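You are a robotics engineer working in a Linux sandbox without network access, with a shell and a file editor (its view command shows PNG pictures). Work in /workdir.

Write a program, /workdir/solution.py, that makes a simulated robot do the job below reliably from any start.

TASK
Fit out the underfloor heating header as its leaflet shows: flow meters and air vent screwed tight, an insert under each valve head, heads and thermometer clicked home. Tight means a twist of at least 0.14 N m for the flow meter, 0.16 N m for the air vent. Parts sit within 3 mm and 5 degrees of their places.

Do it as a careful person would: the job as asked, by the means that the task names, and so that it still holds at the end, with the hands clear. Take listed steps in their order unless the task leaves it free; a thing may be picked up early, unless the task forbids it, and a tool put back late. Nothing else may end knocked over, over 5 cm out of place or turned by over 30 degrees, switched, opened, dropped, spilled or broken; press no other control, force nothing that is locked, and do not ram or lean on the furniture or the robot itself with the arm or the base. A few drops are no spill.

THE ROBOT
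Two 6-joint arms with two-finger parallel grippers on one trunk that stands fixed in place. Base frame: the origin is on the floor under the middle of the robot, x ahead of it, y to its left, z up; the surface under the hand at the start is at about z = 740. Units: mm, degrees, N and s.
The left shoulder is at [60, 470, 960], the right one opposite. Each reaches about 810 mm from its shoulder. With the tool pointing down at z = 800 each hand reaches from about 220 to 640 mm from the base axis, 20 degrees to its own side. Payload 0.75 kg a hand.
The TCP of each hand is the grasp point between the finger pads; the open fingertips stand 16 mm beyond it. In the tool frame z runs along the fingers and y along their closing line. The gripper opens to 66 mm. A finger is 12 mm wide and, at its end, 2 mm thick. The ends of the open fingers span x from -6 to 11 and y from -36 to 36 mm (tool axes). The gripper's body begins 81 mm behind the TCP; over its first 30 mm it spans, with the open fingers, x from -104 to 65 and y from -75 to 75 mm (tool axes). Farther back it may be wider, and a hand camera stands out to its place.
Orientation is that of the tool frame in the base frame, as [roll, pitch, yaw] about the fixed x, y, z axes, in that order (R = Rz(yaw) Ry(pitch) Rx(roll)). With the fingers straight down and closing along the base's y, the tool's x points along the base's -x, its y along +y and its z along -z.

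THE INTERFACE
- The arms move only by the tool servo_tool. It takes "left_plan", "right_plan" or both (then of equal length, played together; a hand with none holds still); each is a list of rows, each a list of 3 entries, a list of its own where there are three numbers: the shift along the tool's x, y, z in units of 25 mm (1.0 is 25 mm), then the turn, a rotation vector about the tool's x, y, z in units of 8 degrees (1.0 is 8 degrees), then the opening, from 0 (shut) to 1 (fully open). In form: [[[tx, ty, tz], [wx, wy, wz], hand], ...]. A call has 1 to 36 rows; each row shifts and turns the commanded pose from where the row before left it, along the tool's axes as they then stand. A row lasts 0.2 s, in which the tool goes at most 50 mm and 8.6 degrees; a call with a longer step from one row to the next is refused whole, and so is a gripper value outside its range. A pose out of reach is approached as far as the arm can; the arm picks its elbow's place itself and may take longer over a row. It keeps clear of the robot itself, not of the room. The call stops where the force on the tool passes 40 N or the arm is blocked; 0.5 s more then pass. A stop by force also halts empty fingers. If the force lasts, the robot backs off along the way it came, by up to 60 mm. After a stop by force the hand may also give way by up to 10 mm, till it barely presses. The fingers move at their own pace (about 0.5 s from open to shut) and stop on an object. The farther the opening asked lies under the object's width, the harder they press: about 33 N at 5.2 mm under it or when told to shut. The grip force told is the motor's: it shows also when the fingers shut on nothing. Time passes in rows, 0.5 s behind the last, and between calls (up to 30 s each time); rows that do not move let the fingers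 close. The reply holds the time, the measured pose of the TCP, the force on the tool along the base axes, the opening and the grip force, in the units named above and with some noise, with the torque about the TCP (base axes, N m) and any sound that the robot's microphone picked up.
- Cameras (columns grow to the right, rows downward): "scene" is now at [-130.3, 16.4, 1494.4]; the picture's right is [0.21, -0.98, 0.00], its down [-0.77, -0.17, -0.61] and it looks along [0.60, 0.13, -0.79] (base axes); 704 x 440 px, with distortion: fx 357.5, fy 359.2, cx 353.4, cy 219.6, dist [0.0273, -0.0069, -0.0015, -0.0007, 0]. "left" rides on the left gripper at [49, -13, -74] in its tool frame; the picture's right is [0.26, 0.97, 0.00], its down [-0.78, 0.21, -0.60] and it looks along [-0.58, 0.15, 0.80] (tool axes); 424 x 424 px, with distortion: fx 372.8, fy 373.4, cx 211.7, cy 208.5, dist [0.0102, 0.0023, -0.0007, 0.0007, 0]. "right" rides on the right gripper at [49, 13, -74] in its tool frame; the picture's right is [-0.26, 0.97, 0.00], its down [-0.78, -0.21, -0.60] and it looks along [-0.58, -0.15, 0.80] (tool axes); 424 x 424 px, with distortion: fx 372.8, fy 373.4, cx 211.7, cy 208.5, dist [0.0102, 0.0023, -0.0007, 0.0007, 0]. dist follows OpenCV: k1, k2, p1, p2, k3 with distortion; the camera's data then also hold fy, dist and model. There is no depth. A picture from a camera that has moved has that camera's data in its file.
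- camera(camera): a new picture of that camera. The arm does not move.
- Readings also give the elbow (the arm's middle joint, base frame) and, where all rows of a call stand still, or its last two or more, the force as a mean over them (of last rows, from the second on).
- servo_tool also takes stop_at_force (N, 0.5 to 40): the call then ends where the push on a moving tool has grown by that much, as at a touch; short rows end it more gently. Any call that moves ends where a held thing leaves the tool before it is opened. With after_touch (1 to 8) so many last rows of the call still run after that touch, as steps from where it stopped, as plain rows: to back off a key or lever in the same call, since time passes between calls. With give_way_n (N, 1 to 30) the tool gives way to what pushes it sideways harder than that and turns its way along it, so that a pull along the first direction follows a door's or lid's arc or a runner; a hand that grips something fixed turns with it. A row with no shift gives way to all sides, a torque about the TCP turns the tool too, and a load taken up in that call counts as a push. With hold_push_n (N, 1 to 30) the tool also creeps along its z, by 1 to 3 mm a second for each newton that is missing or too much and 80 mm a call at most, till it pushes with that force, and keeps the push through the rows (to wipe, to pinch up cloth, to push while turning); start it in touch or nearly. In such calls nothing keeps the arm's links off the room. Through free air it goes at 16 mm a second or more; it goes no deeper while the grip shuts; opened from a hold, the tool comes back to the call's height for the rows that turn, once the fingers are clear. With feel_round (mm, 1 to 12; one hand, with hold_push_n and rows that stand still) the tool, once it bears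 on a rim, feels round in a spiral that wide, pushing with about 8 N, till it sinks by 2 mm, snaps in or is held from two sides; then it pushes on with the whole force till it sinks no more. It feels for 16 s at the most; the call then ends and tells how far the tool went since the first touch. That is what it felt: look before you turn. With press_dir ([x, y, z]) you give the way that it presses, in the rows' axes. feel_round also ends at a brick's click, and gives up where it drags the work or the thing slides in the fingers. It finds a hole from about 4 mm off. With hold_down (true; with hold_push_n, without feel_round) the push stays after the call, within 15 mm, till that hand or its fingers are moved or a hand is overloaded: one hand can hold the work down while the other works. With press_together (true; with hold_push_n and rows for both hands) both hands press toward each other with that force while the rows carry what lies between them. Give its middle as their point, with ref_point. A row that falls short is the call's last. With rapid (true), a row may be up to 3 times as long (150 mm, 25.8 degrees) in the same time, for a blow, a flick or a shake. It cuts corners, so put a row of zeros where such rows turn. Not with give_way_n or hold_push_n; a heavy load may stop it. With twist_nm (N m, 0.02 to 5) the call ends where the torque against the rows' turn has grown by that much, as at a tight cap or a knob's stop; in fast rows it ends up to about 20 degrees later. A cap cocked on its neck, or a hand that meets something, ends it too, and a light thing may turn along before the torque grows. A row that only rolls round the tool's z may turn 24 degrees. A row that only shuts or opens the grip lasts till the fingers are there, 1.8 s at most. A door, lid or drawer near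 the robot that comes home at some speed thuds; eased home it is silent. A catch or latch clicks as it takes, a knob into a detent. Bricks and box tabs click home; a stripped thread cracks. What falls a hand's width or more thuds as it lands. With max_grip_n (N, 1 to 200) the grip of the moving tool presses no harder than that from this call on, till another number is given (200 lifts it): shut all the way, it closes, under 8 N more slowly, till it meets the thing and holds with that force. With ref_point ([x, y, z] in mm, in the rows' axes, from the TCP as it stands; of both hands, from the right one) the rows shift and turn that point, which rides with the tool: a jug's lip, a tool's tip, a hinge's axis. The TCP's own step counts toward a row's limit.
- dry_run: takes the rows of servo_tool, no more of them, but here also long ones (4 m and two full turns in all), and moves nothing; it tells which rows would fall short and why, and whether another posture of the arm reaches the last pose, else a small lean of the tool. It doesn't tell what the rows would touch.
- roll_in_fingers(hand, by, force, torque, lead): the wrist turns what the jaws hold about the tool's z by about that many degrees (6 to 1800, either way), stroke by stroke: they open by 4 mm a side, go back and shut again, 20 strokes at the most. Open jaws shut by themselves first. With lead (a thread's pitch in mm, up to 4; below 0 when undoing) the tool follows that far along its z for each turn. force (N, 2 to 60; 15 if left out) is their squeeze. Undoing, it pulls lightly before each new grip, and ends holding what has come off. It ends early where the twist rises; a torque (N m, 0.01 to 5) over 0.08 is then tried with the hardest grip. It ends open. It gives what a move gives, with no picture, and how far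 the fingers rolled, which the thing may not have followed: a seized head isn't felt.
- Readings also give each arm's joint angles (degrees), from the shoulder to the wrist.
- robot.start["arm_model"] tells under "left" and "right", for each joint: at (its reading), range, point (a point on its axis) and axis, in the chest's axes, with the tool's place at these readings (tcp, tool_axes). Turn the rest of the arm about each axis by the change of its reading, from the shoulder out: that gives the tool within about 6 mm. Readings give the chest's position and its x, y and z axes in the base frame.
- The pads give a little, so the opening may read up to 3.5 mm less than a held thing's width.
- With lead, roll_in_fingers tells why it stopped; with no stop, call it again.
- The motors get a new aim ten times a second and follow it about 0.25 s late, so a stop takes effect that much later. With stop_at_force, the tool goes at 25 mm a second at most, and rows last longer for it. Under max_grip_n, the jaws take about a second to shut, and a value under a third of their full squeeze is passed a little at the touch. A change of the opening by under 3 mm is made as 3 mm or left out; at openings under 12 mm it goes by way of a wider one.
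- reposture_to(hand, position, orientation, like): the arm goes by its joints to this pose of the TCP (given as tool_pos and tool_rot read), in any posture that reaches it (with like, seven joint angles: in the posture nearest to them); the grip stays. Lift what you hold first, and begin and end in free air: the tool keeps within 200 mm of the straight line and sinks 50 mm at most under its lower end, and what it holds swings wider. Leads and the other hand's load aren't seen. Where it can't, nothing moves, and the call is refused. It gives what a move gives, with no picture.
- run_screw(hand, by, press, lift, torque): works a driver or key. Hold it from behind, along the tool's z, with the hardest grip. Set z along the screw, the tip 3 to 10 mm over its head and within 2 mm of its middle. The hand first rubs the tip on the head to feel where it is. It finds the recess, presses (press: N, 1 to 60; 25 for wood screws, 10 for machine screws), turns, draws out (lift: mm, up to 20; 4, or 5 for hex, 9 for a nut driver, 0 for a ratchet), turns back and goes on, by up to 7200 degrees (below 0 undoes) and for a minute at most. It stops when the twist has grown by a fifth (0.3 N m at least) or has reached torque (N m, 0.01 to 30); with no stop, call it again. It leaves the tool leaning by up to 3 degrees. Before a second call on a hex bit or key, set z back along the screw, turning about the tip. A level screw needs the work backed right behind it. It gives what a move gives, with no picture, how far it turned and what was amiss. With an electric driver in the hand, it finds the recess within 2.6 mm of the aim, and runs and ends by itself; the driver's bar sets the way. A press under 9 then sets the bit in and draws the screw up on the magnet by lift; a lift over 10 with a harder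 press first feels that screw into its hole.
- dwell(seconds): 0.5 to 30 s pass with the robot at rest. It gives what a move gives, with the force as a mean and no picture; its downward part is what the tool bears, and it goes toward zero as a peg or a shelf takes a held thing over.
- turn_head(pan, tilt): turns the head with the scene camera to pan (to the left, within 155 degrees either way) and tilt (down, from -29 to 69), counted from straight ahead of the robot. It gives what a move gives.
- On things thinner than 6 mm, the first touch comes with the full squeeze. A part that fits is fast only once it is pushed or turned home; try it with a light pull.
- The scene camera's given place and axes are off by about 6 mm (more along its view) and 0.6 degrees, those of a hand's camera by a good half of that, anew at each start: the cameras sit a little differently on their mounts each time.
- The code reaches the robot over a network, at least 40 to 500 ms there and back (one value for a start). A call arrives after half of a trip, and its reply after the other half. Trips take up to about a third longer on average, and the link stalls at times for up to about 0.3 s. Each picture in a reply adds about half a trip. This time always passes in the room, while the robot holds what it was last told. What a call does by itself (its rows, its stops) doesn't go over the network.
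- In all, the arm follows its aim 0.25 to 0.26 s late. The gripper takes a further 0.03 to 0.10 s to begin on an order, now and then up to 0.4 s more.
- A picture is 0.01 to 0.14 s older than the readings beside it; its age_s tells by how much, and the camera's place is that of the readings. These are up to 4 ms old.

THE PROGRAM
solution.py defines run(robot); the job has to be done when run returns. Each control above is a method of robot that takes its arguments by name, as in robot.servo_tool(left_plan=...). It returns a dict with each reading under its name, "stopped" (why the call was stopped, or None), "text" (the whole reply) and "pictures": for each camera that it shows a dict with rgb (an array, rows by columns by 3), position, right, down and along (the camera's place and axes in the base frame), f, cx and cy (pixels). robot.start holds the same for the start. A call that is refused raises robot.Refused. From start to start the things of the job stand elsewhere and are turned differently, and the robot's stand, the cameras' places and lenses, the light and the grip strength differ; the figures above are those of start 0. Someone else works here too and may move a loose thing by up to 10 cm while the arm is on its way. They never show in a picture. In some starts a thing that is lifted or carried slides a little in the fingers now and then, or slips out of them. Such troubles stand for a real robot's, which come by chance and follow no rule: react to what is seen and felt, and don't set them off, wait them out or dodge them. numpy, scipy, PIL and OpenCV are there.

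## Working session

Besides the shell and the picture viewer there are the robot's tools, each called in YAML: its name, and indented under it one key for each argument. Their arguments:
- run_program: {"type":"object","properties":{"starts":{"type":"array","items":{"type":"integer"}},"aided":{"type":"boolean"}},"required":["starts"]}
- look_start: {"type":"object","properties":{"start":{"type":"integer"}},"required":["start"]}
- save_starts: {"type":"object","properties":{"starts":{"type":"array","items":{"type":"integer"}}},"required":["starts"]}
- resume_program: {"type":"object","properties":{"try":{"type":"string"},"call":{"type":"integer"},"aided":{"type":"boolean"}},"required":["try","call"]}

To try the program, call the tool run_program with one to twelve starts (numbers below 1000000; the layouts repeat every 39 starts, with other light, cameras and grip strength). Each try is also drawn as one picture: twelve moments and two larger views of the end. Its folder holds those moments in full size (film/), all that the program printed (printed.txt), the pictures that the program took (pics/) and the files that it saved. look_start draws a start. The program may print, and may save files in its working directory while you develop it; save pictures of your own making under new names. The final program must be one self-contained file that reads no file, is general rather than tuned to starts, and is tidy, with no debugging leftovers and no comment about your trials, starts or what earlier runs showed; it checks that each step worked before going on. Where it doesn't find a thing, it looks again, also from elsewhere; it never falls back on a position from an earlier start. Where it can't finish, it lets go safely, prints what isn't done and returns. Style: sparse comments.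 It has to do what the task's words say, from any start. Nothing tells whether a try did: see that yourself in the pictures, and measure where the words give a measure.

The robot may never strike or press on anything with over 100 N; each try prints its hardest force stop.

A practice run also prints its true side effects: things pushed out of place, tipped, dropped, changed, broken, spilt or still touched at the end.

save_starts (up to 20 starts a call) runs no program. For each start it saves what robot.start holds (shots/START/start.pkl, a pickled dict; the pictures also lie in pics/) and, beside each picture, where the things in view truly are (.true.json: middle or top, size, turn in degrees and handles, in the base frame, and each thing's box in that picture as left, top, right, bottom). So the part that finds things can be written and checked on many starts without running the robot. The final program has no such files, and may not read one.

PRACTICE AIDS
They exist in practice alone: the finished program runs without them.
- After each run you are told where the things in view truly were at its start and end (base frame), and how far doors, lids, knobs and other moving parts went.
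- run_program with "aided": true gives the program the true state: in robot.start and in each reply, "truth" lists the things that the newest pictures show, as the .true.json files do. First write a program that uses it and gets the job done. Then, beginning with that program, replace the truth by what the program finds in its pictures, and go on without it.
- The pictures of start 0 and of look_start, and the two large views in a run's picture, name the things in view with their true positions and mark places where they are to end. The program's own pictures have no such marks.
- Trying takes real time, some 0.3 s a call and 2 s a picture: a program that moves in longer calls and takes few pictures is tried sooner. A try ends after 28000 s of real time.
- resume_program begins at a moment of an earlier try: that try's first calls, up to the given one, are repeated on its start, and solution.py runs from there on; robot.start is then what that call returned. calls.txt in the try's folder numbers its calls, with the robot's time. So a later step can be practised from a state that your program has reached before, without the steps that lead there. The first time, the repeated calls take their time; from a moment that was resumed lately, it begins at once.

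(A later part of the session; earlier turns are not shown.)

View /workdir/tmp/sheet18.png

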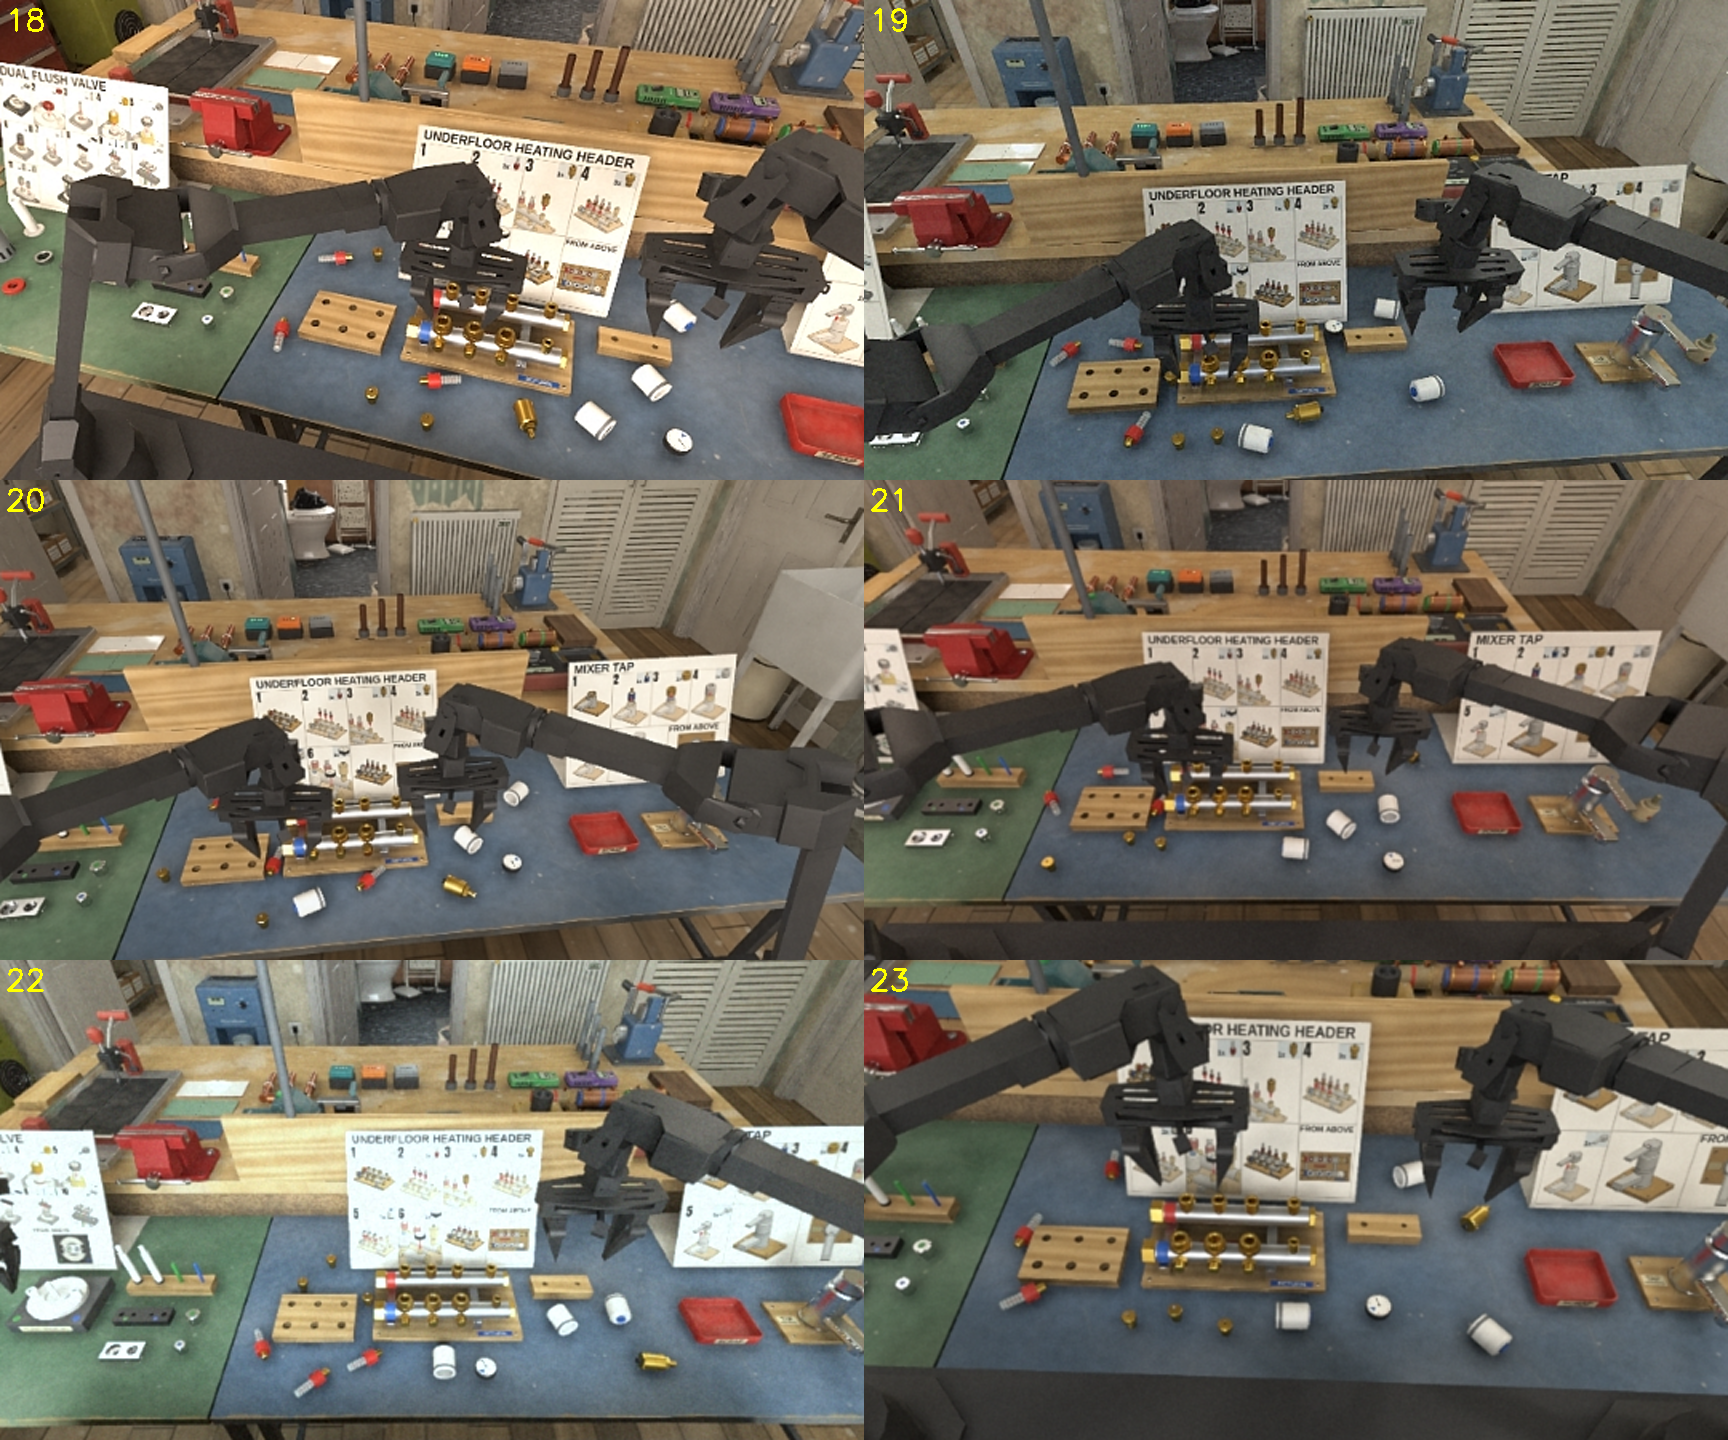

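```bash
cd /workdir; pip list 2>/dev/null | head -40; cat > tmp/base0.py <<'E'
import numpy as np, cv2, pickle, os, sys
from scipy.spatial.transform import Rotation as Rot

def rpy(r): return Rot.from_euler('xyz', r, degrees=True).as_matrix()
def rv(v): return Rot.from_rotvec(np.radians(v)).as_matrix()
def logr(R): return np.degrees(Rot.from_matrix(R).as_rotvec())
DOWN=np.diag([-1.,1,-1])
def ori(yaw=0,pitch=0): return rv([0,0,yaw])@rv([0,pitch,0])@DOWN
class Bot:
    def __init__(s,robot):
        s.r=robot; s.last=robot.start; s.grip={'left':1.,'right':1.}; s.log=[]
    def pose(s,h): return np.array(s.last[h+'_tool_pos'],float), rpy(s.last[h+'_tool_rot'])
    def rows(s,p0,R0,p1,R1,g,step=35,astep=8):
        w=logr(R0.T@R1); n=int(max(1,np.ceil(np.linalg.norm(p1-p0)/step),np.ceil(np.linalg.norm(w)/astep)))
        out=[]; R=R0
        for i in range(n):
            out.append([list(R.T@(p1-p0)/n/25),list(w/n/8),g]); R=R@rv(w/n)
        return out
    def servo(s,h,rows,**k):
        s.last=s.r.servo_tool(**{h+'_plan':rows},**k); return s.last
    def goto(s,h,p,R,**k):
        p0,R0=s.pose(h); rows=s.rows(p0,R0,np.array(p,float),R,s.grip[h])
        for i in range(0,len(rows),36): s.servo(h,rows[i:i+36],**k)
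        q,Q=s.pose(h); print('goto',h,np.round(p,1),'err',np.round(q-p,1),np.round(logr(Q@R.T),1),s.last['stopped'])
    def pic(s,c):
        r=s.r.camera(camera=c); s.last={**s.last,**r}; s.log.append((c,r)); return r
E
cat tmp/base0.py > solution.py; cat >> solution.py <<'E'
def run(robot):
    print(os.getcwd(), os.listdir('.'), [a for a in dir(robot) if not a.startswith('_')])
    b=Bot(robot)
    r=b.servo('left',[[[0,0,0],[0,0,0],1]]*3); print(r['text']); print(r.keys(), r['pictures'].keys())
    r=b.servo('left',[[[0,0,0],[0,0,0],1]]*3); print(r['left_tool_pos'],r['left_tool_rot'])
    b.goto('right',[300,-330,1050],ori(0))
    b.goto('left',[300,330,1050],ori(0))
    r=b.pic('scene'); print(r['text']); print(r.keys())
    for i in range(3):
        r=b.servo('left',[[[0,0,0],[0,0,0],1]]*3); print(r['left_tool_pos'],r['left_tool_rot'])
    # leaflet
    for y,z in ((150,990),(-30,990),(-30,900),(150,900)):
        b.goto('left',[560,y,z],ori(-15,-30)); b.pic('left')
    b.goto('left',[450,70,900],ori(-15,0)); b.pic('left')
    b.goto('left',[400,70,860],ori(-15,-20)); b.pic('left')
    b.goto('left',[520,70,950],ori(-15,30)); b.pic('left')
    b.goto('left',[400,330,850],ori(-15,0)); b.pic('left')
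    b.goto('left',[320,330,820],ori(-15,0)); b.pic('left')
    b.goto('left',[300,330,1050],ori(0))
    b.goto('right',[520,-120,850],ori(15)); b.pic('right')
    b.goto('right',[300,-120,850],ori(15)); b.pic('right')
    b.goto('right',[340,-290,820],ori(15,-20)); b.pic('right')
    pickle.dump(b.log,open('log.pkl','wb'))
E
```

```text
(no output)
```

run_program:
  starts: [0]
  aided: true

```text
start 0: the program ran to its end; ended at 46 s after 33 calls; force stops 0; side effects: none; picture: runs/004_start0/film.png
truly, at the start (base frame, mm): valve insert middle [618.0, 460.0, 758.0], turned -131.0 degrees; valve insert middle [414.0, 86.0, 758.0], turned 119.0 degrees; valve insert middle [377.0, 31.0, 758.0], turned -17.0 degrees; flow meter middle [363.0, 222.0, 753.0], turned -13.0 degrees; valve head middle [462.0, -134.0, 760.0], turned 82.0 degrees; flow meter middle [368.0, 329.0, 753.0], turned -38.0 degrees; valve head middle [329.0, 136.0, 760.0], turned -174.0 degrees; flow meter middle [364.0, 422.0, 753.0], turned -91.0 degrees; valve head middle [338.0, -113.0, 760.0], turned 18.0 degrees; air vent middle [583.0, -107.0, 756.0], turned -100.0 degrees; thermometer middle [373.0, -292.0, 755.0], turned 123.0 degrees; drilled block middle [477.0, 338.0, 750.0], turned -90.0 degrees; drilled block middle [557.0, -186.0, 751.0], turned -90.0 degrees; leaflet middle [721.0, 70.0, 873.0], turned -90.0 degrees
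truly, at the end (base frame, mm): valve insert middle [618.0, 460.0, 758.0], turned -131.0 degrees; valve insert middle [414.0, 86.0, 758.0], turned 119.0 degrees; valve insert middle [377.0, 31.0, 758.0], turned -17.0 degrees; flow meter middle [363.0, 222.0, 753.0], turned -13.0 degrees; valve head middle [462.0, -134.0, 760.0], turned 82.0 degrees; flow meter middle [368.0, 329.0, 753.0], turned -38.0 degrees; valve head middle [329.0, 136.0, 760.0], turned -174.0 degrees; flow meter middle [364.0, 422.0, 753.0], turned -91.0 degrees; valve head middle [338.0, -113.0, 760.0], turned 18.0 degrees; air vent middle [583.0, -107.0, 756.0], turned -100.0 degrees; thermometer middle [373.0, -292.0, 755.0], turned 123.0 degrees; red tray middle [462.0, -480.0, 752.0], turned -90.0 degrees; drilled block middle [557.0, -186.0, 751.0], turned -90.0 degrees; drilled block middle [477.0, 338.0, 750.0], turned -90.0 degrees; small flush button middle [402.0, 590.0, 752.0], turned -90.0 degrees; large flush button middle [477.0, 590.0, 752.0], turned -90.0 degrees
3.59]
left_wrist_torque: [-0.22, -0.41, 0.04]
left_grip_width: 65.9
left_gripper_force: 0.1
left_joint angles: [42.7, 16.3, 0.0, 82.5, 0.1, 81.9, 42.6]
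left_elbow: [164.0, 374.2, 1231.1]
right_tool_pos: [342.5, -90.0, 1018.2]
right_tool_rot: [-179.3, -0.4, -180.0]
right_ft_force: [3.4, 5.6, 2.9]
right_mean force: [3.39, 5.2, 3.47]
right_wrist_torque: [-0.26, 0.11, -0.01]
right_grip_width: 65.9
right_gripper_force: 0.1
right_joint angles: [53.4, 24.0, 0.0, 64.4, 0.0, 92.4, 53.3]
right_elbow: [165.0, -328.0, 1210.0]
left joints allow a turn about the tool's z of: [210.0, -130.0]
chest position: [0.2, 0.1, 960.0]
chest axes: [[1.0, 0.0, 0.0], [0.0, 1.0, 0.0], [0.0, 0.0, 1.0]]
head pan, tilt: [12.1, 52.3]
dict_keys(['stopped', 'text', 't', 'left_tool_pos', 'left_tool_rot', 'left_ft_force', 'left_mean force', 'left_wrist_torque', 'left_grip_width', 'left_gripper_force', 'left_joint angles', 'left_elbow', 'right_tool_pos', 'right_tool_rot', 'right_ft_force', 'right_mean force', 'right_wrist_torque', 'right_grip_width', 'right_gripper_force', 'right_joint angles', 'right_elbow', "left joints allow a turn about the tool's z of", 'chest position', 'chest axes', 'head pan, tilt', 'truth', 'pictures']) dict_keys([])
[379.6, 174.8, 985.5] [179.6, -0.5, 179.9]
goto right [ 300 -330 1050] err [ 2.8  4.4 -2.5] [0.2 0.4 0.3] None
goto left [ 300  330 1050] err [ 3.  -2.4 -0.6] [-0.1 -0.1 -0. ] None
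taken
dict_keys(['stopped', 'text', 'taken', 'truth', 'pictures'])
[302.6, 328.7, 1049.4] [-179.9, 0.0, -179.9]
[302.6, 328.7, 1049.3] [-179.9, 0.0, -179.9]
[302.6, 328.7, 1049.3] [-179.9, 0.0, -179.9]
goto left [560 150 990] err [-6.4  4.4  3.6] [-0.   0.6  0.6] None
goto left [560 -30 990] err [ 0.2 68.8  4.3] [-0.3 -0.8 -0.3] None
goto left [560 -30 900] err [-2.1 59.8 74.5] [ 0.2 -0.5 -0.5] None
goto left [560 150 900] err [ -3.2  -2.8 -19.5] [1.  1.9 0. ] None
goto left [450  70 900] err [ 3.8  3.7 18.2] [-1.3 -2.5 -0.2] None
goto left [400  70 860] err [ -3.3   0.7 -15.8] [1.5 1.8 0.2] None
goto left [520  70 950] err [-56.8  -2.7 -27.4] [ -7.2 -24.    0.3] None
goto left [400 330 850] err [ -3.8   0.5 -10.2] [ 0.6  2.4 -0.4] None
goto left [320 330 820] err [2.3 1.  1.4] [-0.1 -0.5  0.5] None
goto left [ 300  330 1050] err [-3.2  1.3 -1.2] [ 0.1 -0.2 -0.3] None
goto right [ 520 -120  850] err [-0.2 -5.   9.9] [ 0.4 -0.6 -0.6] None
goto right [ 300 -120  850] err [  1.8  -1.4 -14. ] [-1.4  0.7  0.3] None
goto right [ 340 -290  820] err [-2.9  4.4  3.6] [0.7 0.2 0.4] None
```

```bash
cd /workdir; ls -R runs/004_start0; head -20 runs/004_start0/printed.txt; cat runs/004_start0/calls.txt | cut -c1-200 | head -40
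```

```text
runs/004_start0:
calls.txt
film
film.png
log.pkl
pics
printed.txt
solution.py

runs/004_start0/film:
00_0s.png
01_5s.png
02_8s.png
03_8s.png
04_15s.png
05_22s.png
06_29s.png
07_34s.png
08_40s.png
09_40s.png
10_46s.png
11_46s.png

runs/004_start0/pics:
000_left.json
000_left.png
000_right.json
000_right.png
000_scene.json
000_scene.png
006_scene.json
006_scene.png
012_left.json
012_left.png
014_left.json
014_left.png
016_left.json
016_left.png
019_left.json
019_left.png
021_left.json
021_left.png
023_left.json
023_left.png
026_left.json
026_left.png
028_left.json
028_left.png
031_left.json
031_left.png
035_right.json
035_right.png
037_right.json
037_right.png
040_right.json
040_right.png
/workdir/runs/004_start0 ['.link', 'solution.py', 'printed.txt', 'pics'] ['Refused', 'start']
t: 1.3
left_tool_pos: [379.6, 174.8, 985.5]
left_tool_rot: [179.6, -0.5, 179.9]
left_ft_force: [-4.8, 4.9, -3.6]
left_mean force: [-5.55, 4.18, -3.59]
left_wrist_torque: [-0.22, -0.41, 0.04]
left_grip_width: 65.9
left_gripper_force: 0.1
left_joint angles: [42.7, 16.3, 0.0, 82.5, 0.1, 81.9, 42.6]
left_elbow: [164.0, 374.2, 1231.1]
right_tool_pos: [342.5, -90.0, 1018.2]
right_tool_rot: [-179.3, -0.4, -180.0]
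right_ft_force: [3.4, 5.6, 2.9]
right_mean force: [3.39, 5.2, 3.47]
right_wrist_torque: [-0.26, 0.11, -0.01]
right_grip_width: 65.9
right_gripper_force: 0.1
right_joint angles: [53.4, 24.0, 0.0, 64.4, 0.0, 92.4, 53.3]
right_elbow: [165.0, -328.0, 1210.0]
1 1.3 s servo_tool
2 2.8 s servo_tool
3 5.3 s servo_tool
4 7.3 s servo_tool
5 7.8 s camera
6 9.5 s servo_tool
7 11.0 s servo_tool
8 12.5 s servo_tool
9 15.4 s servo_tool
10 15.9 s camera
11 17.9 s servo_tool
12 18.2 s camera
13 19.6 s servo_tool
14 20.0 s camera
15 22.2 s servo_tool
16 22.5 s camera
17 24.4 s servo_tool
18 24.7 s camera
19 26.4 s servo_tool
20 26.8 s camera
21 28.9 s servo_tool
22 29.2 s camera
23 32.1 s servo_tool
24 32.5 s camera
25 34.1 s servo_tool
26 34.5 s camera
27 37.2 s servo_tool
28 40.4 s servo_tool
29 40.8 s camera
30 43.2 s servo_tool
31 43.7 s camera
32 45.8 s servo_tool
33 46.1 s camera
```

View /workdir/runs/004_start0/film.png

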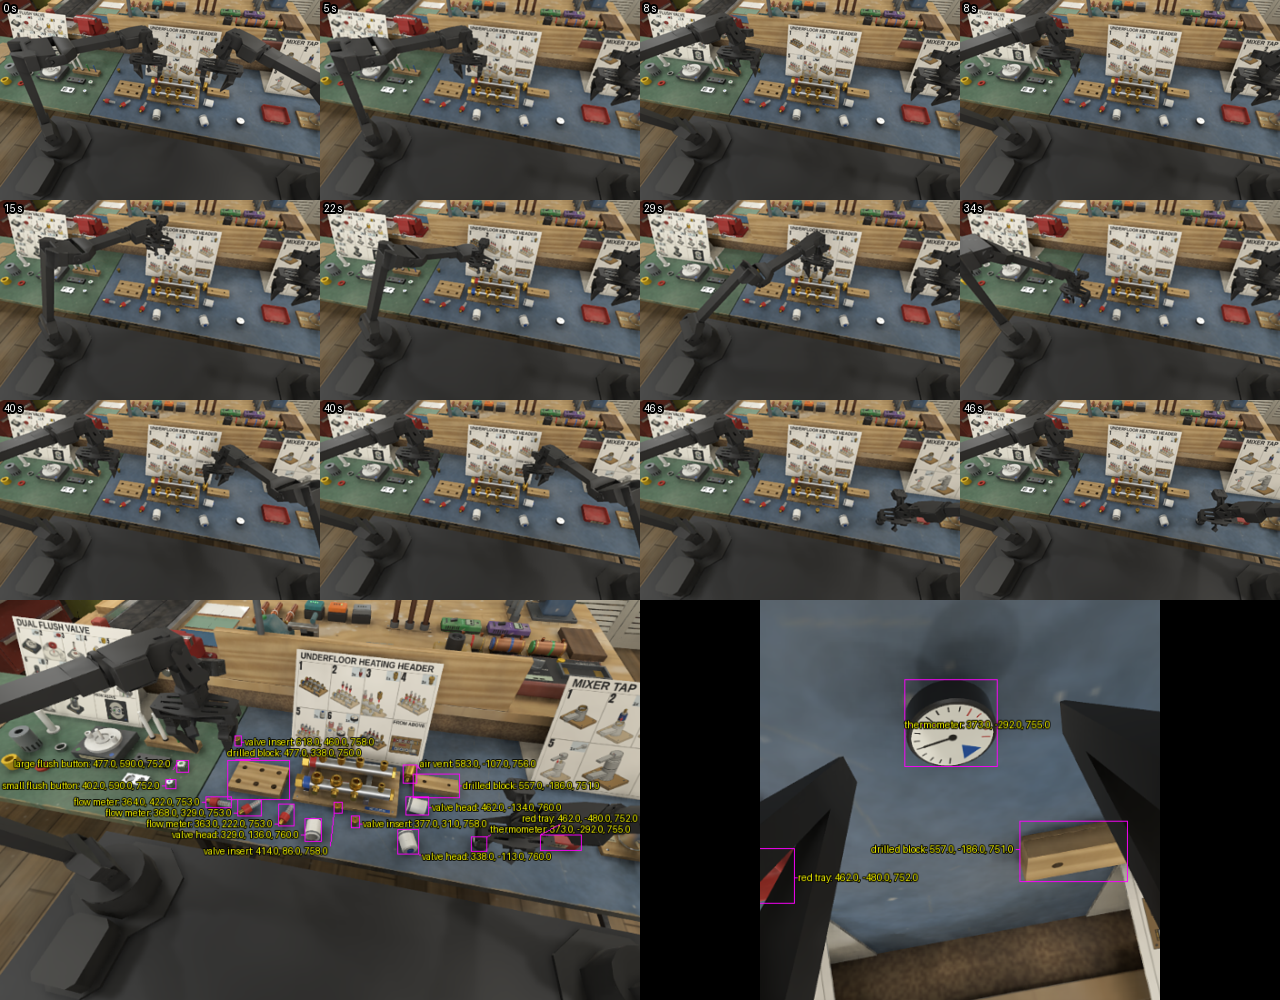

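```bash
cd /workdir; cat > tmp/mont.py <<'E'
import sys,cv2,numpy as np,glob,os
# usage: mont.py out cols scale rot files...
out,cols,sc,rot=sys.argv[1],int(sys.argv[2]),float(sys.argv[3]),int(sys.argv[4])
ims=[]
for f in sys.argv[5:]:
    im=cv2.imread(f)
    if rot and im.shape[0]==im.shape[1]: im=im[::-1,::-1].copy()
    im=cv2.resize(im,None,fx=sc,fy=sc,interpolation=cv2.INTER_CUBIC)
    cv2.putText(im,os.path.basename(f)[:-4],(3,16),0,.55,(0,255,255),1); ims.append(im)
H=max(i.shape[0] for i in ims);W=max(i.shape[1] for i in ims)
ims=[cv2.copyMakeBorder(i,0,H-i.shape[0],0,W-i.shape[1],0) for i in ims]
while len(ims)%cols: ims.append(np.zeros((H,W,3),np.uint8))
cv2.imwrite(out,np.vstack([np.hstack(ims[i:i+cols]) for i in range(0,len(ims),cols)]))
E
P=runs/004_start0/pics; python3 tmp/mont.py tmp/a.png 2 2 1 $P/012_left.png $P/014_left.png $P/016_left.png $P/019_left.png;  python3 tmp/mont.py tmp/b.png 2 2 1 $P/021_left.png $P/023_left.png $P/026_left.png $P/028_left.png; python3 tmp/mont.py tmp/c.png 2 2 1 $P/031_left.png $P/035_right.png $P/037_right.png $P/040_right.png
```

```text
(no output)
```

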